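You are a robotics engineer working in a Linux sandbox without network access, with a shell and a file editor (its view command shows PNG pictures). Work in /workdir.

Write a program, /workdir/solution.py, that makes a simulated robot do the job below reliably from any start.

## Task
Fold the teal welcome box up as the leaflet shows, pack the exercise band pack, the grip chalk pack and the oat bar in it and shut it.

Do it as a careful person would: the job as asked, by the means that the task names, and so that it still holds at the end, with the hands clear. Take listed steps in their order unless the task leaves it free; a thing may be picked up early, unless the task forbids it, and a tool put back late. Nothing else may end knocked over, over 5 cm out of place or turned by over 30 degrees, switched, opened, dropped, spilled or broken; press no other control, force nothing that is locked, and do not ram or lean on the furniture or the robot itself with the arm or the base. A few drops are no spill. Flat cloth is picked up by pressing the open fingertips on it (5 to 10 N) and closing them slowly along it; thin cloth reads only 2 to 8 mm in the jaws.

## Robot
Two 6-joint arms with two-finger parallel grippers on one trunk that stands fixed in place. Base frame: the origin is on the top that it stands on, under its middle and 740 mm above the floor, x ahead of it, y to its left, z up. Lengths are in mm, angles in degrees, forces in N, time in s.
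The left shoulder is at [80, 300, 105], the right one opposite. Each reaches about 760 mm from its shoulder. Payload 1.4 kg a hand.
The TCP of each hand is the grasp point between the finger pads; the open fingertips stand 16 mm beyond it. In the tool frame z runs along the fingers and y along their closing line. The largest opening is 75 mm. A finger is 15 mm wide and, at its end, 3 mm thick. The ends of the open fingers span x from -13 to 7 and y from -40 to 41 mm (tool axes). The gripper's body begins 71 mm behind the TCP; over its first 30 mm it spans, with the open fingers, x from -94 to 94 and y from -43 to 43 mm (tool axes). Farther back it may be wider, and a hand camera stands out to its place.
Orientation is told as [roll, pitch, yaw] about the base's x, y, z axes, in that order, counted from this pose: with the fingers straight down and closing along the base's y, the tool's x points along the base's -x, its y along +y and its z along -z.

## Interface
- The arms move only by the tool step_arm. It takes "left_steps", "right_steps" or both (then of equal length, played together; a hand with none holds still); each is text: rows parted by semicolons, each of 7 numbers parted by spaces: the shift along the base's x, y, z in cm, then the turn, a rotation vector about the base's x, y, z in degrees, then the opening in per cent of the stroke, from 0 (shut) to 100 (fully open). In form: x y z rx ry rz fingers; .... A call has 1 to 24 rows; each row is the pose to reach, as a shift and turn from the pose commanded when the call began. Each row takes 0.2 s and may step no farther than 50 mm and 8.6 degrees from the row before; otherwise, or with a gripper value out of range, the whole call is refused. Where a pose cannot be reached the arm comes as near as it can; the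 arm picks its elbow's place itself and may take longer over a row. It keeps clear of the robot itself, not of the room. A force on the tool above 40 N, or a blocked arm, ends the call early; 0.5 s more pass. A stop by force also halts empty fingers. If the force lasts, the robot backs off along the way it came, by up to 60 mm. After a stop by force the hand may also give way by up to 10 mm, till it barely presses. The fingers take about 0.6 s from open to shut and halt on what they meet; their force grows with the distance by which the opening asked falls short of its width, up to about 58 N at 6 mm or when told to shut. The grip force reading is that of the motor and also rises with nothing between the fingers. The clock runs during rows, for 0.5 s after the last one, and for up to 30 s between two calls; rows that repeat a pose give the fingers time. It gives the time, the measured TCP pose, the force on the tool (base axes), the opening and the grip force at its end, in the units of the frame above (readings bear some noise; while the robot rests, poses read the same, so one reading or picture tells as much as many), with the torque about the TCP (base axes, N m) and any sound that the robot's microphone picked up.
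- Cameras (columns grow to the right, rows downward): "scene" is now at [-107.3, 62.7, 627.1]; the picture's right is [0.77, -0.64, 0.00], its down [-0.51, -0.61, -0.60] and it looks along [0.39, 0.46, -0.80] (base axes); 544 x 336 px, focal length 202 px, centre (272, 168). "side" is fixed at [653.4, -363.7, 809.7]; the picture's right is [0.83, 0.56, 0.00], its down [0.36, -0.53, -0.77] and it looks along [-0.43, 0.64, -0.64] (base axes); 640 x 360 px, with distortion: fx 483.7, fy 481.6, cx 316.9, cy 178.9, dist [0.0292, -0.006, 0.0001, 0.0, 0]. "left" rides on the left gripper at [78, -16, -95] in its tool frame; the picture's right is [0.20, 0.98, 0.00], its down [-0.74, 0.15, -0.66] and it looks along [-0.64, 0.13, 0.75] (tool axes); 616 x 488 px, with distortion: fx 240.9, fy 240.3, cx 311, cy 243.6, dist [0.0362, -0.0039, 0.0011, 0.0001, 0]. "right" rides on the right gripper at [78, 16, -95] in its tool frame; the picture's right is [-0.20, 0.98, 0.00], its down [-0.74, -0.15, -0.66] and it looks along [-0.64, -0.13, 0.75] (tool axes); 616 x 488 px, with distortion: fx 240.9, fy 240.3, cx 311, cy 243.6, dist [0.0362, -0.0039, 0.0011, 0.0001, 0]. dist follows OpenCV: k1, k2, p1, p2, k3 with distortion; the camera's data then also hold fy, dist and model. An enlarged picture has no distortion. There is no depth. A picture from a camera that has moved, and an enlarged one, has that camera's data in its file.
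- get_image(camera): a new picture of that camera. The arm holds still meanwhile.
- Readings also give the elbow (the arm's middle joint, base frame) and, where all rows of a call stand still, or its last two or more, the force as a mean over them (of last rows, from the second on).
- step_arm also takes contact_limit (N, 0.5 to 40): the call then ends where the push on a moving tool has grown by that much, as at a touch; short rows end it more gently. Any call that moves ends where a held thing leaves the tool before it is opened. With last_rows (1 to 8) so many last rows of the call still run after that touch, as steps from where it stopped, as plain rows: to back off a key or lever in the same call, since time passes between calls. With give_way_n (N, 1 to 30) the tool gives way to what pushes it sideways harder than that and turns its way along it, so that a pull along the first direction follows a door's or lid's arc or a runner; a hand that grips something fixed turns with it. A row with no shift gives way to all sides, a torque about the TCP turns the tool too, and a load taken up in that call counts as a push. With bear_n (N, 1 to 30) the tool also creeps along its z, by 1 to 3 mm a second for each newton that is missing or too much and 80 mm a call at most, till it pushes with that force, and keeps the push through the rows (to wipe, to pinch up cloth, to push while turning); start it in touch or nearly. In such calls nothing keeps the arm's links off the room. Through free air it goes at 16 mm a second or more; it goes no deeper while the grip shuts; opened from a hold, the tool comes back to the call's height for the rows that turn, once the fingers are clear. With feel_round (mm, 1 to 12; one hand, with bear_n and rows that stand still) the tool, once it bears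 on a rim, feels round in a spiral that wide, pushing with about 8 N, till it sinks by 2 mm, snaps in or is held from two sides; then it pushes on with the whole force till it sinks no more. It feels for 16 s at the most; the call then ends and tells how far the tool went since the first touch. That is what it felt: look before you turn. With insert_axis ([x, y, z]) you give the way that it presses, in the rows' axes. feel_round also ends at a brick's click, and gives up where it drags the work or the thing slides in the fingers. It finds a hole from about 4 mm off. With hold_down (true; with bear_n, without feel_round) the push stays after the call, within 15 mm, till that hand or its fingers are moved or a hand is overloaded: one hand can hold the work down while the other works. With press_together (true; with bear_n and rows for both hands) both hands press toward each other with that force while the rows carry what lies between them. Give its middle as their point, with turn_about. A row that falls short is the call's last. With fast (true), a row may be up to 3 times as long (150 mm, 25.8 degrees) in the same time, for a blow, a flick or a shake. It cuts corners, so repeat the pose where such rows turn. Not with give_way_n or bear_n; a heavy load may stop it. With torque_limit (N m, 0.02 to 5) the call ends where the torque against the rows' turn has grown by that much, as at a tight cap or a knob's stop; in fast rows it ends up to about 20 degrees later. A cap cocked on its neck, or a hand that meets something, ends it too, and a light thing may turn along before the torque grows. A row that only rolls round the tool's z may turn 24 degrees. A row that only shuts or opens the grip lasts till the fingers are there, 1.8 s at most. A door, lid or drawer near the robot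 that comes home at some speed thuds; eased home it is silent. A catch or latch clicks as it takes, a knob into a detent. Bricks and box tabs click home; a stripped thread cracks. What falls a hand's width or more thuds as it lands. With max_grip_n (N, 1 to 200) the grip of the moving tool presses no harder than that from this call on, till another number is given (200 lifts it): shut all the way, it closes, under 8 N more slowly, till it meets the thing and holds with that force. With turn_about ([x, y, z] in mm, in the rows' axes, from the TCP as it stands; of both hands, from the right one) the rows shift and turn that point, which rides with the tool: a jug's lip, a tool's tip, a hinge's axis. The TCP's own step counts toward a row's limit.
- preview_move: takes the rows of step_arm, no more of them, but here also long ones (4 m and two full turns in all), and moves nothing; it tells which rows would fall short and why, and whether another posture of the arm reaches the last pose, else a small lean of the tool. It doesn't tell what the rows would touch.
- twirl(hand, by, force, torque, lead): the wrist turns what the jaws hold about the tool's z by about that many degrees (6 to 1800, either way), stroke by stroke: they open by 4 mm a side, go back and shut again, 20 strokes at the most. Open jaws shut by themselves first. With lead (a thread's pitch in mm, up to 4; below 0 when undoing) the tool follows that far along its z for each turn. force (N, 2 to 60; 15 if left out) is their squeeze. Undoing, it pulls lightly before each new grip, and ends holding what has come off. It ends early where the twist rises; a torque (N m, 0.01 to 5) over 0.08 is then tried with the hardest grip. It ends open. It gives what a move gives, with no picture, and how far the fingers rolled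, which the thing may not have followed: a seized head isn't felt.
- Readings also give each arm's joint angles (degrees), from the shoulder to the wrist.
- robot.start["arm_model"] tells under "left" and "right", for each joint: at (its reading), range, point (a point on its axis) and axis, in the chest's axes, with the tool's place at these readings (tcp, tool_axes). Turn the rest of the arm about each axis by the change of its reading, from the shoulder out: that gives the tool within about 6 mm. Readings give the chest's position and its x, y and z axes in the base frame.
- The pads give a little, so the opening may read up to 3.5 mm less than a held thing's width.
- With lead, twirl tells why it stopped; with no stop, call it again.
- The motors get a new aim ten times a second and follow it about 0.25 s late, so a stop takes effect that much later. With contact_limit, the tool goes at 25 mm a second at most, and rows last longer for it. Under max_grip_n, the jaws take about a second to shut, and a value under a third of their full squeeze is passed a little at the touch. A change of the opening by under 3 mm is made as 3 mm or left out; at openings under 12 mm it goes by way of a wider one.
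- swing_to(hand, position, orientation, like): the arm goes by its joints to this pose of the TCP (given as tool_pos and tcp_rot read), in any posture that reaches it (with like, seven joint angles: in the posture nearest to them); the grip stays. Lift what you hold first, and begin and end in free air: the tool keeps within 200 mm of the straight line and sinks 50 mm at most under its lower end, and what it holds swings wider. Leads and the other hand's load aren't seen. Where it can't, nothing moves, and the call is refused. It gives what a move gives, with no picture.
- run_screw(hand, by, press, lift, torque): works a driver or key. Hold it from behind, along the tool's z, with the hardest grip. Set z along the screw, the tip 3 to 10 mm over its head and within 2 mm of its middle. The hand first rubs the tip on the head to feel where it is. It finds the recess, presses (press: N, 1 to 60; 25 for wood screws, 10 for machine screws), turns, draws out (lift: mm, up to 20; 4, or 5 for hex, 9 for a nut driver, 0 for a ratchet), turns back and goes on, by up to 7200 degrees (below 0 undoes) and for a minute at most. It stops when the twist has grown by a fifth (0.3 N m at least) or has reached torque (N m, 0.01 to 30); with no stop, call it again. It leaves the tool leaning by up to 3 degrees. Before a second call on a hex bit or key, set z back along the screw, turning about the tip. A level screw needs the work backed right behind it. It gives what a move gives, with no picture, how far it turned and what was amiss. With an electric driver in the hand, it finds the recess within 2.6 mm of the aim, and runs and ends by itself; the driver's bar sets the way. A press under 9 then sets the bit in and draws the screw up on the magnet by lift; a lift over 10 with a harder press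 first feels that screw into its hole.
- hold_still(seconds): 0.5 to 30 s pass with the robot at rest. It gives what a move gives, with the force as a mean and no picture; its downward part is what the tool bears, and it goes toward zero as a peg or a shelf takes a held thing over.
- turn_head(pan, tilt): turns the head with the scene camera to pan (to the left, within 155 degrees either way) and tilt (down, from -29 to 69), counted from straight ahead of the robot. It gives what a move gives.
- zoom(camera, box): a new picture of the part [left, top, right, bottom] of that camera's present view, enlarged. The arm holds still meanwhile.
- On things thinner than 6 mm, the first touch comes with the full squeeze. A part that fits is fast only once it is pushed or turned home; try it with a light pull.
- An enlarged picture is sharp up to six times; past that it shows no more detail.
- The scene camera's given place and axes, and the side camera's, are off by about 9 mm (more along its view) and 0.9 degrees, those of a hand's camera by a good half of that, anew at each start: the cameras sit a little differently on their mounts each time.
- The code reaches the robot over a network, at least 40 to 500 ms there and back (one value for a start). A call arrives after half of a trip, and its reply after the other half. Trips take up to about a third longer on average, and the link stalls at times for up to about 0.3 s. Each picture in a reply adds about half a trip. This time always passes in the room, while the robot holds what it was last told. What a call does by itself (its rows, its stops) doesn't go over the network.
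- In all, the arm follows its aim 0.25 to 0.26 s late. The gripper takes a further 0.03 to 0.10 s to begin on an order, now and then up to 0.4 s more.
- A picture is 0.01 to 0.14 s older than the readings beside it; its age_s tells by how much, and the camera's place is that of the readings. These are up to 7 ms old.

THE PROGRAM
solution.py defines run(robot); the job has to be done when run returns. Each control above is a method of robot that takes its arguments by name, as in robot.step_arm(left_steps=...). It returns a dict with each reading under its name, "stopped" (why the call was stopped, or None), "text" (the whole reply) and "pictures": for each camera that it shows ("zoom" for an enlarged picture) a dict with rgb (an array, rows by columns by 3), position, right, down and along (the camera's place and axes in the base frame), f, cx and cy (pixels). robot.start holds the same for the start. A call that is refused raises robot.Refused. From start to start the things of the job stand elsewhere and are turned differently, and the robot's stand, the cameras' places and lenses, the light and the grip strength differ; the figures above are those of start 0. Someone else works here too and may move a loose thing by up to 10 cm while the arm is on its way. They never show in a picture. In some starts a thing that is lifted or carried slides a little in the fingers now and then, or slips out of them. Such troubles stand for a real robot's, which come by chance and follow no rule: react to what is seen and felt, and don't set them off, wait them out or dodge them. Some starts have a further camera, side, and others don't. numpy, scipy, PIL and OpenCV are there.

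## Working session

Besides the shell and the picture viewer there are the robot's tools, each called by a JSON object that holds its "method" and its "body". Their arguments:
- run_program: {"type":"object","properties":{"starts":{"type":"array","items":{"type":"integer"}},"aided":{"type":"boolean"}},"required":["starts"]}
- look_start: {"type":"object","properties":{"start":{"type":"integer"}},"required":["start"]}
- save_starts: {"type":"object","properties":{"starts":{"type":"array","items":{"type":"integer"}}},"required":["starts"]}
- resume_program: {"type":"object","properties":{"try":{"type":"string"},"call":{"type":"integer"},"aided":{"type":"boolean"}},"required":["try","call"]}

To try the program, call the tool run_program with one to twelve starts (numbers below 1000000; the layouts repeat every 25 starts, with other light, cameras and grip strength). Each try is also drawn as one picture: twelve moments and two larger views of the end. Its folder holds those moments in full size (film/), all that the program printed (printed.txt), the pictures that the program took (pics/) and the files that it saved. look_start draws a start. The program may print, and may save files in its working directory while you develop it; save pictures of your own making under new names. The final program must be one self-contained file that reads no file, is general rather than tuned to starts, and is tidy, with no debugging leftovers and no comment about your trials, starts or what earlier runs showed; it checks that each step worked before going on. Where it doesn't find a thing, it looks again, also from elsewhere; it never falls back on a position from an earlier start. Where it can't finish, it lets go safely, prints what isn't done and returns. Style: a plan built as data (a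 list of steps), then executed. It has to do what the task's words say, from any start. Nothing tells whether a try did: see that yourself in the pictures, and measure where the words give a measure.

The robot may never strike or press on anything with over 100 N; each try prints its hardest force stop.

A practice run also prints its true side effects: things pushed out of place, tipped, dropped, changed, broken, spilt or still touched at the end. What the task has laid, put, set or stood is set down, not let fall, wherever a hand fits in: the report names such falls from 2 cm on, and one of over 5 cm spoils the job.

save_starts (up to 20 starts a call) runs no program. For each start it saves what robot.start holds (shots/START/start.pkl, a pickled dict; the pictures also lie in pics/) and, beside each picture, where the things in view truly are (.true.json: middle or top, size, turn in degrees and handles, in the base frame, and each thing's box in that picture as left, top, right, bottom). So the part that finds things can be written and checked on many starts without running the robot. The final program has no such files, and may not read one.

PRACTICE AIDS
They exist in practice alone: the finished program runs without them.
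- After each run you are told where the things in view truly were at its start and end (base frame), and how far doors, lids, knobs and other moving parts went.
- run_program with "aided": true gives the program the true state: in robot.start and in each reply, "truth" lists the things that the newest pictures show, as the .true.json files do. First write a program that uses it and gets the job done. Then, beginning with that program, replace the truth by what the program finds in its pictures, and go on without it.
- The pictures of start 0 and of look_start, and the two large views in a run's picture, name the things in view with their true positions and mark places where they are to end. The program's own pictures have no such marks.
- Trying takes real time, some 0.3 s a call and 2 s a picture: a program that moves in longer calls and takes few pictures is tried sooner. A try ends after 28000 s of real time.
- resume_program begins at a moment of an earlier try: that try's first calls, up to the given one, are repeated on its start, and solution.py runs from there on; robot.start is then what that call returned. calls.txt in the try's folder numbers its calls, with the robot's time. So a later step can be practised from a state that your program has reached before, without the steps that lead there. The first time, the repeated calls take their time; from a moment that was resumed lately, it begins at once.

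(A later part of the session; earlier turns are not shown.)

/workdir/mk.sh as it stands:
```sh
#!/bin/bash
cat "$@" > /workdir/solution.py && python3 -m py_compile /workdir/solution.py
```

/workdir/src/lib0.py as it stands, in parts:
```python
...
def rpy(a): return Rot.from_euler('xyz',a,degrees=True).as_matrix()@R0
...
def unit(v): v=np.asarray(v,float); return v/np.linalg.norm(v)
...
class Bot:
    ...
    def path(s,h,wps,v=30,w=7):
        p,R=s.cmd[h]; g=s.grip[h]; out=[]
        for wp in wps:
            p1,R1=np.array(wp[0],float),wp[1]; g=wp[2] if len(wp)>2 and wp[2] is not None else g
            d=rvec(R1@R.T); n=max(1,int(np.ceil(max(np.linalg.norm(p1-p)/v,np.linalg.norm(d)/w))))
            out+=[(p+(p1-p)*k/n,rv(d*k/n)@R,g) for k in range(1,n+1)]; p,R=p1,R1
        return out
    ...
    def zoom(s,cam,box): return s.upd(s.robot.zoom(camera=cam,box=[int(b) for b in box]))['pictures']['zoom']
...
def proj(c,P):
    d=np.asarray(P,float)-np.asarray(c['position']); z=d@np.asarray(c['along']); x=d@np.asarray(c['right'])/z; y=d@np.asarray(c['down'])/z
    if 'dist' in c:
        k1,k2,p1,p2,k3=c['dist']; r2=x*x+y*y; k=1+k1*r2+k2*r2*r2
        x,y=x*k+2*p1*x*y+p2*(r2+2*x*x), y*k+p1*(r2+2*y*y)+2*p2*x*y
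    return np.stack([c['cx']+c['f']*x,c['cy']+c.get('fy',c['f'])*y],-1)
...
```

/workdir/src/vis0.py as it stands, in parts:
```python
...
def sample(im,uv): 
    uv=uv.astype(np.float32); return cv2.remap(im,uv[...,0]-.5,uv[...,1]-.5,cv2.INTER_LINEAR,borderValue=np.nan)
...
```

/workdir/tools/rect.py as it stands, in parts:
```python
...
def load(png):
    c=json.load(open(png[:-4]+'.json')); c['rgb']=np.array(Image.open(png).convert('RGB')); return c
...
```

```bash
cd /workdir; cat > tmp/a.py <<'E'
for f in ('lib0',): exec(open(f'src/{f}.py').read())
from PIL import Image
ims=[]
for h in ('left','right'):
  for s in (0,1,2,3,7,17):
    d=pickle.load(open(f'shots/{s}/start.pkl','rb')); c=d['pictures'][h]; p=np.array(d[h+'_tool_pos']); R=rpy(d[h+'_tcp_rot'])
    print(h,s,R.T@(c['position']-p),(R.T@c['along'])*100,c['f'],c['cx'],c['cy'],c['rgb'].shape)
    im=cv2.resize(np.clip(c['rgb'][160:300,190:440]*1.5,0,255).astype(np.uint8),None,fx=2,fy=2,interpolation=cv2.INTER_CUBIC)
    for P in [(0,37.5,16),(0,-37.5,16),(0,37.5,0),(0,-37.5,0)]:
        u=(proj(c,p+R@P)-[190,160])*2; cv2.circle(im,(int(u[0]),int(u[1])),3,(255,0,0),-1)
    ims.append(im)
Image.fromarray(np.vstack([np.hstack(ims[i*3:i*3+3]) for i in range(4)])).save('tmp/m.png')
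E
python3 tmp/a.py
```

```text
left 0 [ 78.1 -16.2 -95. ] [-64.3  13.2  75.4] 240.9 311.0 243.6 (488, 616, 3)
left 1 [ 77.9 -16.5 -95. ] [-64.3  13.3  75.4] 240.9 311.0 243.6 (488, 616, 3)
left 2 [ 77.6 -16.1 -94.9] [-64.4  13.2  75.4] 240.9 311.0 243.6 (488, 616, 3)
left 3 [ 78.3 -16.  -94.9] [-64.3  13.2  75.4] 240.9 311.0 243.6 (488, 616, 3)
left 7 [ 77.7 -16.4 -94.9] [-64.2  13.4  75.5] 240.9 311.0 243.6 (488, 616, 3)
left 17 [ 78.5 -15.6 -95. ] [-64.3  13.5  75.4] 240.9 311.0 243.6 (488, 616, 3)
right 0 [ 78.   16.6 -94.8] [-64.3 -13.4  75.4] 240.9 311.0 243.6 (488, 616, 3)
right 1 [ 78.4  16.7 -95. ] [-64.2 -13.4  75.5] 240.9 311.0 243.6 (488, 616, 3)
right 2 [ 78.1  15.7 -95.1] [-64.3 -13.5  75.4] 240.9 311.0 243.6 (488, 616, 3)
right 3 [ 77.9  16.9 -95.3] [-64.3 -13.3  75.4] 240.9 311.0 243.6 (488, 616, 3)
right 7 [ 78.3  16.4 -95. ] [-64.3 -13.3  75.5] 240.9 311.0 243.6 (488, 616, 3)
right 17 [ 77.3  16.6 -95.3] [-64.3 -13.2  75.5] 240.9 311.0 243.6 (488, 616, 3)
```

View /workdir/tmp/m.png

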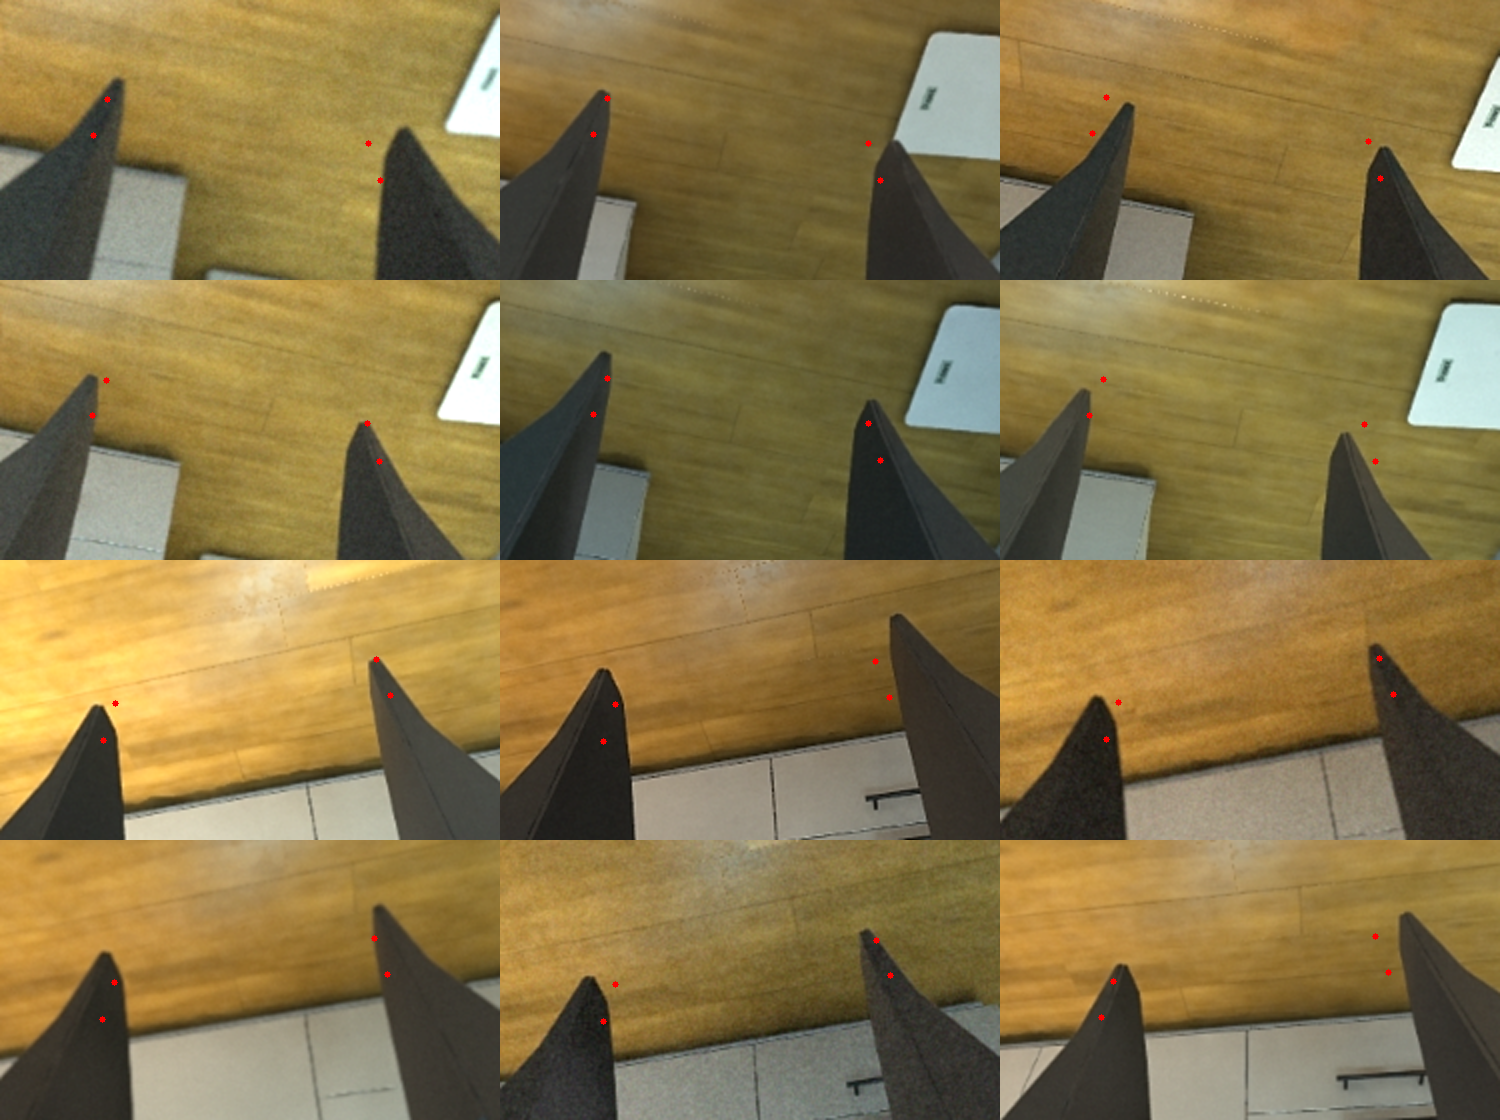

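```bash
cd /workdir; cat > src/tips0.py <<'E'
def find_tip(c,p,R,side):
    """pixel of the apex of the open finger on that side"""
    im=cv2.GaussianBlur(c['rgb'].astype(np.float32),(0,0),0.6)
    a=proj(c,p+R@[0,39*side,16]); d=unit(a-proj(c,p+R@[0,44*side,-4])); n=np.array([-d[1],d[0]]); s=c['f']/135.
    A,B=np.meshgrid(np.arange(-26,20,.1),np.arange(-22,22,.1),indexing='ij')
    w=sample(im,a+(A[...,None]*d+B[...,None]*n)*s)
    tot=w.sum(2)+25; feat=np.dstack([(w[...,0]-w[...,2])/tot*400,(w[...,1]*2-w[...,0]-w[...,2])/tot*200,w.mean(2)*.5])
    dark=(np.hypot(feat[...,0],feat[...,1])<30)&(feat[...,2]<50)
    _,lab=cv2.connectedComponents(cv2.morphologyEx(dark.astype(np.uint8),cv2.MORPH_OPEN,np.ones((9,9))))
    top=lab[:5][lab[:5]>0]
    if not len(top): return None
    m=lab==np.bincount(top).argmax(); i=np.nonzero(m.any(1))[0].max()
    if i<70 or i>420: return None
    j=int(np.nonzero(m[i-10])[0].mean()); sl=(slice(i-50,i+35),slice(max(0,j-45),j+45))
    fg=np.median(w[sl][m[sl]],0); bg=np.median(w[sl][-15:].reshape(-1,3),0); v=fg-bg
    al=((w[sl]-bg)@v/(v@v)>.5); rows=np.nonzero(al.sum(1)>=8)[0]
    if not len(rows): return None
    i=rows.max(); 
    if i<25 or al[i-20].sum()>60 or not al[i-20:i-5].any(): return None
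    jj=np.nonzero(al[i-20:i-5])[1].mean()
    return a+(A[sl][i,0]*d+(B[sl][0,0]+jj*.1)*n)*s
E
cat > tmp/a.py <<'E'
for f in ('lib0','vis0','tips0'): exec(open(f'src/{f}.py').read())
from scipy.optimize import least_squares
np.set_printoptions(precision=2)
for h in ('left','right'):
  X=[]
  for s in range(40):
    d=pickle.load(open(f'shots/{s}/start.pkl','rb')); c=d['pictures'][h]; m=d['arm_model'][h]; p=np.array(m['tcp'])+[0,0,105]; R=np.array(m['tool_axes']).T
    u=[find_tip(c,p,R,sd) for sd in (1,-1)]
    if u[0] is None or u[1] is None: print(h,s,'fail'); continue
    f=lambda x:np.r_[proj(c,p+R@(x[:3]+[x[3],39,0]))-u[0],proj(c,p+R@(x[:3]+[-x[3],-39,0]))-u[1]]
    x=least_squares(f,[0,0,16,0.]).x; X.append(x)
    if s in (7,17,0,25): print(h,s,x)
  print(h,np.mean(X,0),np.std(X,0))
E
python3 tmp/a.py
```

```text
left 0 fail
left 2 fail
left 4 fail
left 7 [ 0.91 -0.22 26.52 -0.51]
left 8 fail
left 11 fail
left 14 fail
left 16 fail
left 17 [-10.54  -4.11  22.93  -0.61]
left 18 fail
left 21 fail
left 22 fail
left 23 fail
left 25 fail
left 30 fail
left 31 fail
left 32 fail
left 33 fail
left 34 fail
left 35 fail
left 36 fail
left 38 fail
left 39 fail
left [-2.73 -0.66 20.58 -0.01] [10.05  2.99  7.62  4.25]
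right 0 fail
right 1 fail
right 2 fail
right 3 fail
right 4 fail
right 5 fail
right 6 fail
right 7 fail
right 8 fail
right 9 fail
right 10 fail
right 13 fail
right 15 fail
right 17 [-2.82  6.32 17.06 -2.64]
right 18 fail
right 19 fail
right 22 fail
right 23 fail
right 24 fail
right 25 fail
right 26 fail
right 27 fail
right 28 fail
right 30 fail
right 31 fail
right 32 fail
right 33 fail
right 34 fail
right 35 fail
right 36 fail
right 37 fail
right 39 fail
right [-5.82 -0.86 18.69 -0.59] [16.55  3.41  9.43  1.57]
numpy/_core/fromnumeric.py:3860: RuntimeWarning: Mean of empty slice.
  return _methods._mean(a, axis=axis, dtype=dtype,
numpy/_core/_methods.py:136: RuntimeWarning: invalid value encountered in divide
  ret = um.true_divide(
```

```bash
cd /workdir; cat > src/tips0.py <<'E'
def find_tip(c,p,R,side):
    """pixel of the apex of the open finger on that side"""
    im=cv2.GaussianBlur(c['rgb'].astype(np.float32),(0,0),0.6)
    a=proj(c,p+R@[0,39*side,16]); d=unit(a-proj(c,p+R@[0,44*side,-4])); n=np.array([-d[1],d[0]]); s=c['f']/135.
    A,B=np.meshgrid(np.arange(-26,22,.1),np.arange(-22,22,.1),indexing='ij')
    w=np.nan_to_num(sample(im,a+(A[...,None]*d+B[...,None]*n)*s))
    red=w[...,0]; bg=np.median(red[200:]); fg=np.percentile(red[:60],8)
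    _,lab=cv2.connectedComponents(cv2.morphologyEx((red<(fg+bg)/2).astype(np.uint8),cv2.MORPH_OPEN,np.ones((9,9))))
    top=lab[:5][lab[:5]>0]
    if not len(top) or bg<1.4*fg: return None
    m=lab==np.bincount(top).argmax(); i=np.nonzero(m.any(1))[0].max()
    if i<70 or i>440 or m[i-20].sum()>60: return None
    jj=np.nonzero(m[i-20:i-5])[1].mean()
    return a+(A[i,0]*d+(B[0,0]+jj*.1)*n)*s
E
python3 tmp/a.py 2>&1 | tr '\n' ';'
```

```text
left 0 fail;left 2 fail;left 4 fail;left 5 fail;left 7 [ 0.9  -0.26 26.14 -0.54];left 8 fail;left 9 fail;left 10 fail;left 11 fail;left 14 fail;left 16 fail;left 17 [-10.46  -4.09  22.68  -0.57];left 18 fail;left 21 fail;left 22 fail;left 23 fail;left 25 fail;left 31 fail;left 33 fail;left 34 fail;left 36 fail;left 38 fail;left 39 fail;left [-3.05 -0.52 22.95  0.07] [9.62 4.42 9.8  2.5 ];right 0 fail;right 1 fail;right 2 fail;right 3 fail;right 4 fail;right 6 fail;right 7 fail;right 8 fail;right 9 fail;right 10 fail;right 11 fail;right 12 fail;right 14 fail;right 15 fail;right 16 fail;right 17 fail;right 18 fail;right 19 fail;right 20 fail;right 21 fail;right 22 fail;right 23 fail;right 24 fail;right 25 fail;right 27 fail;right 29 fail;right 30 fail;right 31 fail;right 32 fail;right 33 fail;right 34 fail;right 35 fail;right 36 fail;right 37 fail;right 38 fail;right 39 fail;right [-12.22   1.09  34.52   3.23] [11.39  2.32  9.77  6.99];
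```

```bash
cd /workdir; cat > tmp/d.py <<'E'
for f in ('lib0','vis0','tips0'): exec(open(f'src/{f}.py').read())
d=pickle.load(open(f'shots/0/start.pkl','rb')); h='right'; c=d['pictures'][h]; m=d['arm_model'][h]; p=np.array(m['tcp'])+[0,0,105]; R=np.array(m['tool_axes']).T
for side in (1,-1):
    a=proj(c,p+R@[0,39*side,16]); dd=unit(a-proj(c,p+R@[0,44*side,-4])); print(a,dd)
print(c['rgb'][200:270:6,230:246,0])
E
python3 tmp/d.py
```

```text
[380.8 209.4] [-0.7 -0.7]
[245.1 232.4] [ 0.6 -0.8]
[[179 179 179 177 177 176 174 172 169 169 170 170 172 173 173 171]
 [168 167 167 168 169 171 173 174 174 175 175 176 179 180 183 184]
 [181 182 185 184 185 187 187 187 186 185 183 182 182 181 181 182]
 [175 175 176 178 179 180 178 178 179 180 180 182 184 184 186 186]
 [183 184 186 188 188 187 184 181 180 177 174 171 169 167 167 167]
 [176 177 177 177 177 178 180 181 181 180 179 178 177 176 173 171]
 [179 181 181 152  84  48  44  42  45  38  37  37  49 115 180 184]
 [ 97  50  43  41  35  41  42  36  34  34  34  35  35  36  36  50]
 [ 39  35  32  38  36  32  33  34  33  34  34  34  34  34  34  34]
 [ 39  40  32  31  32  32  32  32  32  31  32  33  33  33  34  34]
 [ 30  30  31  32  32  32  30  30  32  31  31  32  34  33  32  32]
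 [ 29  30  31  31  32  31  31  31  31  31  30  30  31  32  31  32]]
```

```bash
cd /workdir; sed -i 's/\[0,44\*side,-4\]/[0,40*side,-4]/; s/sum()>60/sum()>100/' src/tips0.py; python3 tmp/a.py 2>&1 | tr '\n' ';'
```

```text
left 0 [ 7.83  5.   14.79 -0.28];left 7 [ 2.31 -0.48 24.75 -0.38];left 17 [-8.86 -4.31 21.29 -0.5 ];left 25 [11.48 -0.34 12.17 -0.33];left [ 2.23 -0.48 17.36 -0.37] [5.36 3.48 4.92 0.27];right 0 [ 0.49 -2.37 15.39  0.06];right 7 [ 2.92 -4.5  16.87  0.11];right 17 [ 4.31  6.38 17.32  0.52];right 25 [ 2.62 -0.3  12.68 -0.51];right [ 3.75 -0.77 16.89  0.31] [3.75 3.2  4.41 0.3 ];
```

```bash
cd /workdir; cat > src/a_geom.py <<'E'
import cv2
import numpy as np
from scipy.optimize import least_squares
from scipy.spatial.transform import Rotation

HANDS = ("left", "right")
SIGN = {"left": 1, "right": -1}
EX, EY, EZ = np.eye(3)
DOWN = np.diag([-1.0, 1.0, -1.0])


class Trouble(Exception):
    """A step did not work."""


# ------------------------------------------------------------------ geometry

def vec(*a):
    return np.array(a, float)


def unit(v):
    v = np.asarray(v, float)
    return v / np.linalg.norm(v)


def rot(v):
    """Rotation matrix of a rotation vector in degrees."""
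    return cv2.Rodrigues(np.radians(np.asarray(v, float)))[0]


def rotvec(R):
    return np.degrees(Rotation.from_matrix(R).as_rotvec())


def rot_z(a):
    return rot([0, 0, a])


def sind(a):
    return np.sin(np.radians(a))


def cosd(a):
    return np.cos(np.radians(a))


def heading(v):
    return np.degrees(np.arctan2(v[1], v[0]))


def wrap(a):
    return (a + 180) % 360 - 180


def frame(z, y):
    """Tool axes with the fingers along z, closing as nearly along y as can be."""
    z, y = unit(z), np.asarray(y, float)
    y = unit(y - z * (y @ z))
    return np.column_stack([np.cross(y, z), y, z])


def project(cam, P):
    d = np.asarray(P, float) - cam["position"]
    z = np.maximum(d @ cam["along"], 1.0)
    x, y = d @ cam["right"] / z, d @ cam["down"] / z
    if cam.get("dist") is not None:
        k1, k2, p1, p2, _ = cam["dist"]
        r2 = np.minimum(x * x + y * y, 4.0)
        k = 1 + k1 * r2 + k2 * r2 * r2
        x, y = x * k + 2 * p1 * x * y + p2 * (r2 + 2 * x * x), y * k + p1 * (r2 + 2 * y * y) + 2 * p2 * x * y
    return np.stack([cam["cx"] + cam["f"] * x, cam["cy"] + cam.get("fy", cam["f"]) * y], -1)


def cam_axes(cam):
    return np.column_stack([cam["right"], cam["down"], cam["along"]])


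def placed(cam, p, A):
    return dict(cam, position=p, right=A[:, 0], down=A[:, 1], along=A[:, 2])


def shifted(cam, x):
    """The camera moved by x[:3] and turned by x[3:6], in base axes."""
    return placed(cam, cam["position"] + x[:3], rot(x[3:6]) @ cam_axes(cam))


def sample(img, uv):
    uv = uv.astype(np.float32) - 0.5
    return cv2.remap(img, uv[..., 0], uv[..., 1], cv2.INTER_LINEAR, borderValue=(np.nan,) * 3)

E
cat > src/b_arm.py <<'E'

# ---------------------------------------------------------------------- arms

JOINTS = [0, 1, 3, 4, 5, 6]
TIP = 16.0
# Spread of an arm's unknown errors: camera mount, joint zeros, foot, joint scales, sag.
ARM_SPREAD = np.r_[[6] * 3, [0.4] * 3, 1, 1, 1, 2, 2, 2, 6, 6, 2.5, 0.5, 0.8, 0.3, 0.6, 1.5, 0.6, 0.6, 0.5, 0.3, 0.12, 0.15]
PLAY = vec(0.16, 0.07, 0.04, 0.05, 0.07, 0.07)


class Arm:
    """One arm: its model, its measured errors and what it was last told."""

    def __init__(self, hand, start):
        m = start["arm_model"][hand]
        chest = np.round(np.array(start["chest position"]) / 5) * 5
        self.hand = hand
        self.at = np.array(m["at"])[JOINTS]
        self.lo, self.hi = (np.array(m["range"])[JOINTS] + [1.5, -1.5]).T
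        self.points = np.array(m["point"])[JOINTS] + chest
        self.axes = np.array([unit(m["axis"][j]) for j in JOINTS])
        self.tcp = np.array(m["tcp"]) + chest
        self.tool = frame(m["tool_axes"][2], m["tool_axes"][1])
        cam = start["pictures"][hand]
        self.lens = {k: v for k, v in cam.items() if k != "rgb"}
        self.mount = self.tool.T @ (cam["position"] - self.tcp), self.tool.T @ cam_axes(cam)
        self.err = np.zeros(len(ARM_SPREAD))
        self.q = self.at.copy()          # joints as read
        self.aim = self.at.copy()        # joints as wanted
        self.told = self.at.copy()       # joints as commanded
        self.way = np.zeros(6)           # the way each joint last moved, -1 to 1
        self.lag = np.ones((2, 6))       # friction lag as a share of the usual one, for each way
        self.grip = 100.0

    def chain(self, q):
        """Tool pose, joint points and joint axes of the faultless arm."""
        R, t, P, A = np.eye(3), np.zeros(3), [], []
        for point, axis, a in zip(self.points, self.axes, np.radians(q - self.at)):
            P.append(R @ point + t)
            A.append(R @ axis)
            R = R @ cv2.Rodrigues(axis * a)[0]
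            t = P[-1] - R @ point
        return R @ self.tcp + t, R @ self.tool, np.array(P), np.array(A)

    def load(self, q):
        """Rough gravity torques at the shoulder and the elbow."""
        upper, fore, tool = sind(q[1]), sind(q[1] + q[2] - 13), sind(q[1] + q[2] + q[3])
        elbow = 5.0 * fore + 1.0 * tool
        return vec(elbow + 8.5 * upper, elbow)

    def pose(self, q=None, err=None, way=None):
        """Where the tool truly is at these joint readings."""
        q, e = self.q if q is None else q, self.err if err is None else err
        true = q + e[6:12] + e[18:24] * (q - self.at) / 90
        true[1:3] += e[24:26] * (self.load(q) - [7, 5])
        if way is not None:
            true -= PLAY * way
        p, R = self.chain(true)[:2]
        B = rot(e[15:18])
        return B @ (p - self.points[0]) + self.points[0] + e[12:15], B @ R

    def camera(self, q=None, err=None, way=None):
        e = self.err if err is None else err
        p, R = self.pose(q, e, way)
        return p + R @ (self.mount[0] + e[:3]), R @ rot(e[3:6]) @ self.mount[1]

    def solve(self, p, R, q=None, turn_weight=150.0):
        """Joint readings that bring the tool to a pose, and by how much they miss it."""
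        q = np.array(self.aim if q is None else q)
        w = np.r_[1, 1, 1, [turn_weight] * 3]
        for _ in range(40):
            at, A = self.pose(q)
            miss = np.r_[p - at, cv2.Rodrigues(R @ A.T)[0].ravel()] * w
            if np.abs(miss).max() < 0.05:
                break
            t, _, points, axes = self.chain(q)
            jac = np.vstack([np.cross(axes, t - points).T, axes.T]) * w[:, None]
            slope = jac.T @ miss
            jac[:, ((q <= self.lo) & (slope < 0)) | ((q >= self.hi) & (slope > 0))] = 0
            step = np.degrees(np.linalg.solve(jac.T @ jac + 10 * np.eye(6), jac.T @ miss))
            if np.abs(step).max() < 0.003:
                break
            q = np.clip(q + step * min(1, 20 / np.abs(step).max()), self.lo, self.hi)
        return q, np.linalg.norm(miss)

    def reach(self, p, R):
        """Like solve, but from a natural posture instead of the present one."""
        yaw = heading(np.asarray(p) - self.points[0])
        q = vec(yaw * self.axes[0][2], 10, 100, 60, 90, 0)
        roll = wrap(heading(rot_z(-yaw) @ R[:, 1]) - 90) * self.axes[5][2]
        q[5] = np.clip(roll, -110, 110)
        return self.solve(np.asarray(p, float), R, q)

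    def friction(self, q):
        """The usual lag of each joint behind its command."""
        shoulder, elbow = np.abs(self.load(q))
        return vec(0.5, 0.45 + 0.1 * shoulder, 0.6 + 0.1 * elbow, 0.92, 0.95, 0.97)

    def command(self, q, way):
        return q + way * self.friction(q) * np.where(way > 0, self.lag[1], self.lag[0])

    def learn(self, moved):
        """Refine the friction lag from where a free move came to rest."""
        lag = (self.told - self.q) * self.way / self.friction(self.q)
        for j in np.nonzero((np.abs(moved) > 1.5) & (np.abs(self.way) > 0.99) & (np.abs(lag - 1) < 0.9))[0]:
            k = int(self.way[j] > 0)
            gap = lag[j] - self.lag[k, j]
            self.lag[k, j] += 0.3 * gap
            self.lag[1 - k, j] += 0.1 * gap

    def line(self, poses, step=25.0, turn=6.0):
        """Rows (joints, opening) along straight lines through poses (p, R[, opening])."""
        q, grip, rows = self.aim, self.grip, []
        p, R = self.pose(q)
        for goal in poses:
            grip = goal[2] if len(goal) > 2 else grip
            dp, dr = goal[0] - p, rotvec(goal[1] @ R.T)
            n = int(max(np.linalg.norm(dp) / step, np.linalg.norm(dr) / turn) * 0.999) + 1
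            for k in range(1, n + 1):
                q, miss = self.solve(p + dp * k / n, rot(dr * k / n) @ R, q, 40.0)
                if miss > 12:
                    raise Trouble(f"the {self.hand} arm does not reach {np.round(goal[0])}")
                rows.append((q, grip))
            p, R = goal[:2]
        return rows

    def arc(self, goal, grip=None, start=None):
        """Rows that turn all joints evenly to the goal's joints."""
        start = self.aim if start is None else start
        ends = [self.chain(start + (goal - start) * k / 6)[:2] for k in range(7)]
        n = max(max(np.linalg.norm(b[0] - a[0]) / 36, np.linalg.norm(rotvec(b[1] @ a[1].T)) / 6.5)
                for a, b in zip(ends, ends[1:]))
        n = int(6 * n) + 1
        return [(start + (goal - start) * k / n, self.grip if grip is None else grip) for k in range(1, n + 1)]


class Body:
    """The robot: plays joint rows on both arms and keeps the newest readings."""

    def __init__(self, robot):
        self.robot = robot
        self.arms = {h: Arm(h, robot.start) for h in HANDS}
        self.reply = robot.start
        self.heard = ""

    def note(self, reply):
        self.reply = reply
        self.heard += reply["text"].lower()
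        for h, arm in self.arms.items():
            arm.q = np.array(reply[h + "_joint angles"])[JOINTS]
        return reply

    def gap(self, hand):
        return self.reply[hand + "_finger_gap"]

    def play(self, free=False, **rows):
        """Play rows, each joint led by its friction lag. With free, nothing is being touched."""
        options = {k: rows.pop(k) for k in list(rows) if k not in HANDS}
        n = max(len(r) for r in rows.values())
        last = {h: (self.arms[h].aim, self.arms[h].told, self.arms[h].way, self.arms[h].grip) for h in rows}
        began = {h: self.arms[h].aim for h in rows}
        plan = []
        for k in range(n):
            goal, parts = {}, 1
            for h, r in rows.items():
                arm, (q0, told0, way, _) = self.arms[h], last[h]
                q, grip = r[min(k, len(r) - 1)]
                way = np.clip(way + (q - q0) / 0.12, -1, 1)
                goal[h] = (q, arm.command(q, way), way, grip)
                (p0, R0), (p1, R1) = arm.chain(told0)[:2], arm.chain(goal[h][1])[:2]
                parts = max(parts, int(max(np.linalg.norm(p1 - p0) / 47, np.linalg.norm(rotvec(R1 @ R0.T)) / 8.3)) + 1)
            for i in range(1, parts + 1):
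                plan.append({h: (*(a + (b - a) * i / parts for a, b in zip(last[h][:2], goal[h][:2])), *goal[h][2:])
                             for h in rows})
            last = goal
        for k in range(0, len(plan), 24):
            part, text = plan[k:k + 24], {}
            for h in rows:
                arm = self.arms[h]
                p0, R0 = arm.chain(arm.told)[:2]
                poses = [(*arm.chain(row[h][1])[:2], row[h][3]) for row in part]
                text[h + "_steps"] = "; ".join(
                    " ".join(f"{v:.3f}" for v in (*(p - p0) / 10, *rotvec(R @ R0.T), np.clip(g, 0, 100))) for p, R, g in poses)
            reply = self.note(self.robot.step_arm(**text, **options))
            for h in rows:
                arm = self.arms[h]
                arm.aim, arm.told, arm.way, arm.grip = part[-1][h]
                if reply["stopped"]:
                    arm.aim, arm.told, arm.way = arm.q.copy(), arm.q.copy(), np.zeros(6)
            if reply["stopped"]:
                return reply["stopped"]
        if free:
            for h in rows:
                self.arms[h].learn(self.arms[h].aim - began[h])
        return None

    def trim(self, *hands, within=1.2):
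        """Nudge free hands that came to rest off their aim."""
        for _ in range(3):
            rows = {}
            for h in hands:
                arm = self.arms[h]
                off = arm.aim - arm.q
                tips = [p + R[:, 2] * TIP for p, R in (arm.pose(arm.aim), arm.pose())]
                if np.linalg.norm(tips[0] - tips[1]) > within or np.abs(off).max() > 1.0:
                    for j in np.nonzero((off * arm.way > 0.08) & (np.abs(arm.way) > 0.99))[0]:
                        k = int(arm.way[j] > 0)
                        arm.lag[k, j] = min(2.0, arm.lag[k, j] + abs(off[j]) / arm.friction(arm.q)[j])
                    arm.way = np.where(np.abs(off) > 0.08, np.sign(off), 0.5 * arm.way)
                    rows[h] = [(arm.aim, arm.grip)]
            if not rows:
                return
            self.play(**rows)

E
cat > src/dev.py <<'E'

import pickle, os
np.set_printoptions(suppress=True, precision=1, linewidth=200)
class Spy:
    def __init__(s,robot): s._r=robot; s.start=robot.start; s.Refused=robot.Refused; s.n=0; s.T={}; s.fresh=set(); s._up(robot.start)
    def _up(s,r):
        if r.get('truth'): s.fresh=set()
        for t in r.get('truth',[]):
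            k=t['name'].replace('teal welcome box','').strip() or 'box'; s.T[k]=t; s.fresh.add(k)
        if r.get('stopped'): print('STOP call',s.n,r['stopped'])
        for l in r.get('text','').split('\n'):
            if ':' not in l or not any(l.startswith(x) for x in ('clock','left_','right_','chest','head','left joints','right joints')):
                if l and 'times;' not in l and 'enlarged' not in l: print('  TEXT',s.n,l[:200])
        return r
    def __getattr__(s,name):
        def f(**kw):
            s.n+=1; return s._up(getattr(s._r,name)(**kw))
        return f
    def angles(s):
        b=s.T.get('box')
        if not b: return ''
        return 'box %s %s t%s '%(b['centre'],b['yaw'],b.get('tilt'))+' '.join('%s=%.0f'%(''.join(w[0] for w in n.split())+('' if n in s.fresh else '?'),t['now']) for n,t in sorted(s.T.items()) if 'now' in t and abs(t['now'])>0.5)
def show(b,tag,hands=HANDS):
    for h in hands:
        a=b.arms[h]; p,R=a.pose(); p1,R1=a.pose(a.aim); t=p+R[:,2]*TIP
        print(tag,h[0],'#%d'%b.robot.n,'tip',t,'off',t-p1-R1[:,2]*TIP,'dq',a.q-a.aim,'F',np.array(b.reply[h+'_ft_force']),'gap',b.gap(h))
def save(b,name):
    r=b.robot; b.robot=None; rep=b.reply; b.reply={k:v for k,v in rep.items() if k!='pictures'}
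    pickle.dump((b.__dict__|{'arms':{h:a.__dict__ for h,a in b.arms.items()}},r.n,r.T),open(name+'.pkl','wb')); b.robot=r; print('CHECKPOINT',name,'call',r.n)
def restore(cls,robot,path):
    d,n,T=pickle.load(open(path,'rb')); b=cls.__new__(cls); b.__dict__.update(d); arms={}
    for h,x in d['arms'].items(): arms[h]=Arm.__new__(Arm); arms[h].__dict__.update(x)
    b.arms=arms; b.robot=Spy(robot); b.robot.n=n; b.robot.T=T|b.robot.T; return b

E
cat > src/c_vis.py <<'E'

# ----------------------------------------------------------------- the blank
# Box axes: origin under the middle of the floor, x toward the front wall, z up.

EAR = [(57.5, 85), (57.5, 130.5), (61, 134.2), (94, 134.2), (108.5, 109.5), (109.5, 85)]
WING = [(-114.5, 77.2), (-117, 87), (-123, 96), (-132, 105), (-143, 114), (-160, 125), (-193, 125), (-210, 77.2)]
NOTCH = [(101, 0), (102.5, 5.5), (106, 9.3), (111.5, 11)]
TUCK_END = [(-216, 72), (-250, 72), (-259, 69.6), (-265.6, 63), (-268, 54), (-268, 0)]
HALF_OUTLINE = [
    NOTCH + [(111.5, 85)] + EAR[:0:-1],
    [(55.5, 136), (55.5, 146.3), (51.5, 146.3), (48.5, 208), (39, 208)], [(18, 208), (-18, 208)],
    [(-39, 208), (-48.5, 208), (-51.5, 146.3), (-55.5, 146.3), (-55.5, 136)],
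    [(-x, y) for x, y in EAR[1:]], WING[1:] + [(-216, 77.2)] + TUCK_END,
    [(17, 79), (17, 83.6), (39.5, 83.6), (39.5, 79), (17, 79)],
    [(-17, 79), (-39.5, 79), (-39.5, 83.6), (-17, 83.6), (-17, 79)]]


def flat_outline():
    """Points along the cut edges of the flat blank, with their outward normals."""
    points, normals = [], []
    for line in HALF_OUTLINE:
        for a, b in zip(np.array(line, float), np.array(line[1:], float)):
            n, t = max(1, round(np.linalg.norm(b - a) / 5)), unit(b - a)
            for k in range(n):
                for s in (1, -1):
                    points.append([*((a + (b - a) * (k + 0.5) / n) * [1, s]), 3])
                    normals.append([t[1], -t[0] * s, 0])
    return np.array(points), np.array(normals)


FLAT_POINTS, FLAT_NORMALS = flat_outline()


def teal_maps(rgb):
    """How teal each pixel is, whether it counts as card, and its brightness."""
    r, g, b = cv2.split(cv2.GaussianBlur(rgb.astype(np.float32), (0, 0), 0.7))
    total, teal = r + g + b + 12, (g + b) / 2 - r
    card = (2 * teal / total > 0.27) & ((b - g) / total < 0.2) & ((g - b) / total < 0.13)
    return teal, card.astype(np.float32), total / 3


def find_edges(maps, cam, P, N, span):
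    """For outline points P, the nearest place across the outline where the card ends."""
    teal, card, light = maps
    uv = project(cam, P)
    t = project(cam, P + np.cross(EZ, N) * 0.5) - uv
    n = np.column_stack([t[:, 1], -t[:, 0]])
    n /= np.linalg.norm(n, axis=1)[:, None] + 1e-9
    n *= np.sign(((project(cam, P + N * 0.5) - uv) * n).sum(1))[:, None]
    d = P - cam["position"]
    ok = (d @ cam["along"] > 0.45 * np.linalg.norm(d, axis=1)) & (uv > 2).all(1) & (uv < vec(*teal.shape[::-1]) - 2).all(1)
    s = np.arange(-span - 3, span + 3.1, 0.5)
    grid = np.where(ok[:, None, None], uv[:, None] + n[:, None] * s[None, :, None], 0)
    T, C, L = sample(teal, grid), sample(card, grid) > 0.5, sample(light, grid)
    hit = np.zeros(C.shape, bool)
    hit[:, 6:-7] = C[:, 6:-7] & ~C[:, 7:-6] & C[:, 2:-11] & ~C[:, 10:-3]
    nearest = np.where(hit, np.abs(s), 1e3).argmin(1)
    ok &= hit.any(1)
    off = np.zeros(len(P))
    for i in np.nonzero(ok)[0]:
        j = nearest[i]
        a = T[i, j - 6:j + 8]
        half = (a[:4].mean() + a[-4:].min()) / 2
        k = np.argmax(a < half)
        hidden = a[-4:].min() > -3 and L[i, j + 6] < 0.8 * L[i, j - 5]
        if np.isnan(a).any() or hidden or k == 0:
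            ok[i] = False
        else:
            off[i] = s[j - 7 + k] + 0.5 * (a[k - 1] - half) / (a[k - 1] - a[k])
    return ok, uv + n * off[:, None], n


def fit_outline(cam, place, spread, spans):
    """Fit a picture to the flat blank. place(x) gives the camera in box axes for parameters x.

    Returns x, its information matrix, and the count of outline points that agree."""
    maps, x, spread = teal_maps(cam["rgb"]), np.zeros(len(spread)), np.asarray(spread, float)
    for span in spans:
        ok, found, n = find_edges(maps, place(x), FLAT_POINTS, FLAT_NORMALS, span)

        def miss(x):
            return ((project(place(x), FLAT_POINTS[ok]) - found[ok]) * n[ok]).sum(1)

        scale = max(0.5, span / 5)
        for _ in range(4):
            r = miss(x)
            jac = np.column_stack([(miss(x + d) - r) / 0.01 for d in np.eye(len(x)) * 0.01])
            w = 1 / (1 + (r / scale) ** 2) / scale ** 2 / (4 if span > 6 else 1)
            info = jac.T @ (jac * w[:, None])
            x = x - np.linalg.solve(info + np.diag(spread ** -2), jac.T @ (w * r) + x / spread ** 2)
    return x, info, int((np.abs(miss(x)) < 1).sum())


def in_box(cam, box):
    """The camera in the axes of a box that stands at (x, y, yaw)."""
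    R = rot_z(-box[2])
    return placed(cam, R @ (cam["position"] - [box[0], box[1], 0]), R @ cam_axes(cam))


def search_blank(cam):
    """Rough (x, y, yaw) of the flat blank: the turn and shift that best cover the teal on the table."""
    cell, x0, y0, n = 4.0, -200.0, -400.0, (190, 290)
    X, Y = np.meshgrid(x0 + cell * np.arange(n[0]), y0 + cell * np.arange(n[1]), indexing="ij")
    uv = project(cam, np.dstack([X, Y, X * 0 + 3]))
    teal, card, light = (np.nan_to_num(sample(m, uv)) for m in teal_maps(cam["rgb"]))
    evidence = (card - (teal < -0.12 * light)).astype(np.float32)
    half = np.array([p for line in HALF_OUTLINE[:6] for p in line], float)
    shape = np.vstack([half, half[::-1] * [1, -1]])
    best, r = (0, None), 76
    padded = np.pad(evidence, r)
    for yaw in range(-180, 180, 3):
        model = np.zeros((2 * r + 1, 2 * r + 1), np.float32)
        cv2.fillPoly(model, [np.round((shape @ rot_z(yaw)[:2, :2].T)[:, ::-1] / cell + r).astype(np.int32)], 1)
        score = cv2.matchTemplate(padded, 2 * model - cv2.dilate(model, np.ones((9, 9))), cv2.TM_CCORR) / model.sum()
        i, j = np.unravel_index(score.argmax(), score.shape)
        if score[i, j] > best[0]:
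            best = (score[i, j], vec(x0 + cell * i, y0 + cell * j, yaw))
    return best[1] if best[0] > 0.45 else None


def find_tip(cam, p, R, side):
    """The pixel of the apex of one open finger, seen against something lighter."""
    red = cv2.GaussianBlur(cam["rgb"][..., 0].astype(np.float32), (0, 0), 0.6)
    origin = project(cam, p + R @ [0, 39 * side, TIP])
    d = unit(origin - project(cam, p + R @ [0, 40 * side, -4])) * cam["f"] / 135
    across = vec(-d[1], d[0])
    A, B = np.meshgrid(np.arange(-26, 22, 0.1), np.arange(-22, 22, 0.1), indexing="ij")
    patch = np.nan_to_num(sample(red, origin + A[..., None] * d + B[..., None] * across))
    back, finger = np.median(patch[200:]), np.percentile(patch[:60], 8)
    dark = cv2.morphologyEx((patch < (finger + back) / 2).astype(np.uint8), cv2.MORPH_OPEN, np.ones((9, 9)))
    labels = cv2.connectedComponents(dark)[1]
    root = labels[:5][labels[:5] > 0]
    if not len(root) or back < 1.4 * finger:
        return None
    blob = labels == np.bincount(root).argmax()
    i = np.nonzero(blob.any(1))[0].max()
    if not 70 < i < 440 or blob[i - 20].sum() > 100:
        return None
    return origin + A[i, 0] * d + (B[0, 0] + 0.1 * np.nonzero(blob[i - 20:i - 5])[1].mean()) * across

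E
cat > src/d_cal.py <<'E'

# --------------------------------------------------------------- calibration

APEX = vec(4.5, 39, 16.8)
HEAD_SPREAD = vec(7, 7, 11, 0.6, 0.6, 0.6)
SPANS = (45, 35, 25, 16, 10, 6, 4, 3, 3)


class Eyes(Body):
    """The cameras, and the errors of cameras and arms as measured on the flat blank."""

    def __init__(self, robot):
        super().__init__(robot)
        self.head_err = np.zeros(6)
        self.head = {k: v for k, v in robot.start["pictures"]["scene"].items() if k != "rgb"}
        self.head_size = vec(*robot.start["pictures"]["scene"]["rgb"].shape[1::-1])
        self.places = []      # (x, y, yaw) of the blank, each time it lay somewhere new
        self.views = []
        self.tips = []
        self.box = None

    def head_camera(self, given, err=None):
        e, A = self.head_err if err is None else err, cam_axes(given)
        return given["position"] + A @ e[:3], A @ rot(e[3:])

    def face(self, point):
        """Turn the head toward a point and return its whole picture."""
        d = point - vec(-120, 0, 620)
        self.note(self.robot.turn_head(pan=float(heading(d)), tilt=float(min(68, heading([np.hypot(*d[:2]), -d[2]])))))
        given = self.robot.get_image(camera="scene")["pictures"]["scene"]
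        self.head = {k: v for k, v in given.items() if k != "rgb"}
        return placed(given, *self.head_camera(given))

    def close_up(self, point, half):
        """An enlarged head picture that reaches about half to each side of a point."""
        cam = placed(self.head, *self.head_camera(self.head))
        size = self.head_size * min(0.5, half * cam["f"] / ((point - cam["position"]) @ cam["along"]) / self.head_size[0])
        middle = np.clip(project(cam, point), size, self.head_size - size)
        given = self.robot.zoom(camera="scene", box=[int(v) for v in (*(middle - size), *(middle + size))])["pictures"]["zoom"]
        return dict(placed(given, *self.head_camera(given)), given={k: v for k, v in given.items() if k != "rgb"})

    def hand_view(self, hand, box=None):
        arm = self.arms[hand]
        if box is None:
            given = self.robot.get_image(camera=hand)["pictures"][hand]
        else:
            given = self.robot.zoom(camera=hand, box=box)["pictures"]["zoom"]
        return placed(given, *arm.camera(way=arm.way))

    def see_tips(self, hand):
        """Measure where the open fingertips stand in the hand's own camera."""
        arm, lens = self.arms[hand], self.arms[hand].lens
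        cam = placed(self.hand_view(hand, [int(lens["cx"] + d) if i % 2 == 0 else int(lens["cy"] + d)
                                           for i, d in enumerate((-125, -110, 125, 88))]), *arm.mount)
        found = [find_tip(cam, np.zeros(3), np.eye(3), side) for side in (1, -1)]
        if found[0] is None or found[1] is None or abs(np.linalg.norm(found[0] - found[1]) / cam["f"] - 0.575) > 0.08:
            return False
        del cam["rgb"]
        self.tips.append((hand, cam, np.array(found)))
        return True

    def add_view(self, source, cam, spread=(10, 10, 10, 3, 3, 3)):
        """Measure a camera's place against the flat blank and keep it for adjust."""
        start = in_box(cam, self.box)
        x, info, agree = fit_outline(cam, lambda x: shifted(start, x), spread, SPANS)
        if agree < 70:
            return False
        found = shifted(start, x)
        floor = np.diag(vec(0.5, 0.5, 0.5, 0.12, 0.12, 0.12) ** 2) * (0.05 if source == "scene" else 1)
        weight = np.linalg.cholesky(np.linalg.inv(np.linalg.inv(info + 1e-3 * np.eye(6)) + floor)).T
        state = cam["given"] if source == "scene" else (self.arms[source].q, self.arms[source].way)
        self.views.append((source, state, len(self.places) - 1, found["position"], cam_axes(found), weight))
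        return True

    def adjust(self):
        """Find the errors of head and arms, and the blank's places, that best explain all views."""
        n = len(ARM_SPREAD)
        spread = np.r_[HEAD_SPREAD, ARM_SPREAD, ARM_SPREAD]
        known = {}

        def split(x):
            e = x[:len(spread)] * spread
            return {"scene": e[:6], "left": e[6:6 + n], "right": e[6 + n:]}, x[len(spread):].reshape(-1, 3)

        def miss(x):
            errs, places = split(x)
            out = [x[:len(spread)]]
            for i, (source, state, k, p, A, weight) in enumerate(self.views):
                key = (i, errs[source].tobytes(), places[k].tobytes())
                if key not in known:
                    at, axes = (self.head_camera(state, errs[source]) if source == "scene"
                                else self.arms[source].camera(state[0], errs[source], state[1]))
                    R = rot_z(-places[k][2])
                    turn = np.degrees(cv2.Rodrigues(R @ axes @ A.T)[0].ravel())
                    known[key] = weight @ np.r_[R @ (at - [*places[k][:2], 0]) - p, turn]
                out.append(known[key])
            for hand, cam, found in self.tips:
                e, (p, A) = errs[hand], self.arms[hand].mount
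                seen = project(placed(cam, p + e[:3], rot(e[3:6]) @ A), [APEX, APEX * [1, -1, 1]])
                out.append(((seen - found) * 135 / cam["f"] / 0.3).ravel())
            return np.concatenate(out)

        x = np.r_[np.r_[self.head_err, self.arms["left"].err, self.arms["right"].err] / spread, np.ravel(self.places)]
        x = least_squares(miss, x, max_nfev=4).x
        fit = least_squares(miss, x, loss="soft_l1", f_scale=3, max_nfev=8)
        errs, places = split(fit.x)
        self.head_err, self.places, self.box = errs["scene"], list(places), places[-1].copy()
        for h in HANDS:
            self.arms[h].err = errs[h]
        return fit

    def to_base(self, *P):
        """A point given in box axes."""
        return rot_z(self.box[2]) @ vec(*P).ravel() + [self.box[0], self.box[1], 0]

    def find_blank(self, near):
        """Find the flat blank with the head camera and take it as lying in a new place."""
        for point in (near, vec(200, 150, 0), vec(200, -50, 0), vec(150, 350, 0)):
            box = search_blank(self.face(point))
            if box is None:
                continue
            self.box = box
            self.places.append(box)
            if self.add_view("scene", self.close_up(self.to_base(-50, 0, 0), 330)):
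                self.adjust()
                return
            self.places.pop()
        raise Trouble("the flat box is not to be seen")

    def survey(self, hand, count):
        """Look at the flat blank from a number of well spread postures of one arm."""
        arm, rng = self.arms[hand], np.random.default_rng(SIGN[hand] + 2)
        outline = FLAT_POINTS @ rot_z(self.box[2]).T + [*self.box[:2], 0]
        good = []
        for _ in range(400):
            p = self.to_base(*rng.uniform([-90, -110, 55], [90, 110, 150]))
            lean = [rng.uniform(-35, 35), rng.uniform(-55, 20), 0]
            R = rot_z(heading(p - arm.points[0])) @ rot(lean) @ rot_z(rng.uniform(-95, 95)) @ DOWN
            cam = placed(arm.lens, p + R @ arm.mount[0], R @ arm.mount[1])
            u, v = project(cam, outline).T
            if ((u > 0) & (u < 2 * cam["cx"]) & (v > 0) & (v < cam["cy"] + 15)).sum() < 110 or cam["position"][2] < 110:
                continue
            q, miss = arm.reach(p, R)
            if miss < 0.5 and np.minimum(q - arm.lo, arm.hi - q).min() > 3 and min(p[0], cam["position"][0]) > 140:
                good.append(q)
            if len(good) >= 60:
                break
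        chosen = [good[0]]
        while len(chosen) < count:
            chosen.append(max(good, key=lambda q: min(np.linalg.norm((q - c) * [1.5, 1.5, 1, 1.5, 1.5, 0.7]) for c in chosen)))
        while chosen:
            q = chosen.pop(int(np.argmin([np.abs(c - arm.aim).max() for c in chosen])))
            self.swing(hand, q, 60)
            self.add_view(hand, self.hand_view(hand))
            if len(chosen) == count - 2:
                self.adjust()
        self.adjust()

    def swing(self, hand, q, floor, grip=None):
        """Go to joints q by the joints, arching the way so that the fingers stay above floor."""
        arm = self.arms[hand]
        rows = arm.arc(q, grip)
        floor = min(floor, arm.pose(q)[0][2], arm.pose(arm.aim)[0][2])
        for k, (joints, opening) in enumerate(rows[:-1]):
            p, R = arm.pose(joints)
            if p[2] < floor:
                rows[k] = (arm.solve(vec(p[0], p[1], floor), R, joints, 40.0)[0], opening)
        return self.play(free=True, **{hand: rows})

E
cat > exp/e4.py <<'E'
def tp(tip,R): return np.asarray(tip,float)-R[:,2]*TIP,R
def run(robot):
    print(os.path.exists('/workdir/src/dev.py'), os.getcwd())
    b=Eyes(Spy(robot)); L=b.arms['left']; Rr=b.arms['right']
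    b.play(free=True,left=L.line([(vec(240,400,120),rot_z(30)@DOWN)]),right=Rr.line([(vec(220,-200,100),rot_z(30)@DOWN)])); show(b,'park')
    b.find_blank(vec(170,200,0)); print(b.box,b.head_err,b.robot.angles())
    print(b.see_tips('right'))
    b.survey('left',6); print(b.box,L.err,len(b.views))
    # drag
    c=b.to_base(0,0,0); R=rot_z(b.box[2]+20)@DOWN
    b.swing('left',L.reach(*tp(c+[0,0,25],R))[0],40); show(b,'above',['left']); b.trim('left'); show(b,'trim',['left'])
    for z in (10,6,3,0,-3,-6,-9):
        b.play(left=L.line([tp(c+[0,0,z],R)])); show(b,'z%d'%z,['left'])
    save(b,'pressed')
    g=vec(215,60,-9)
    b.play(left=L.line([tp(g,R)],step=15)); show(b,'drag',['left']); b.close_up(g,330); print(b.robot.angles())
    b.play(left=L.line([tp(g,rot_z(-90)@R)],step=15)); show(b,'drag',['left']); b.close_up(g,330); print(b.robot.angles())
    b.play(left=L.line([tp(g+[0,0,60],rot_z(-90)@R)],step=15)); show(b,'up',['left']); b.close_up(g,330); print(b.robot.angles())
E
./mk.sh src/a_geom.py src/b_arm.py src/c_vis.py src/d_cal.py src/dev.py exp/e4.py
```

```text
(no output)
```

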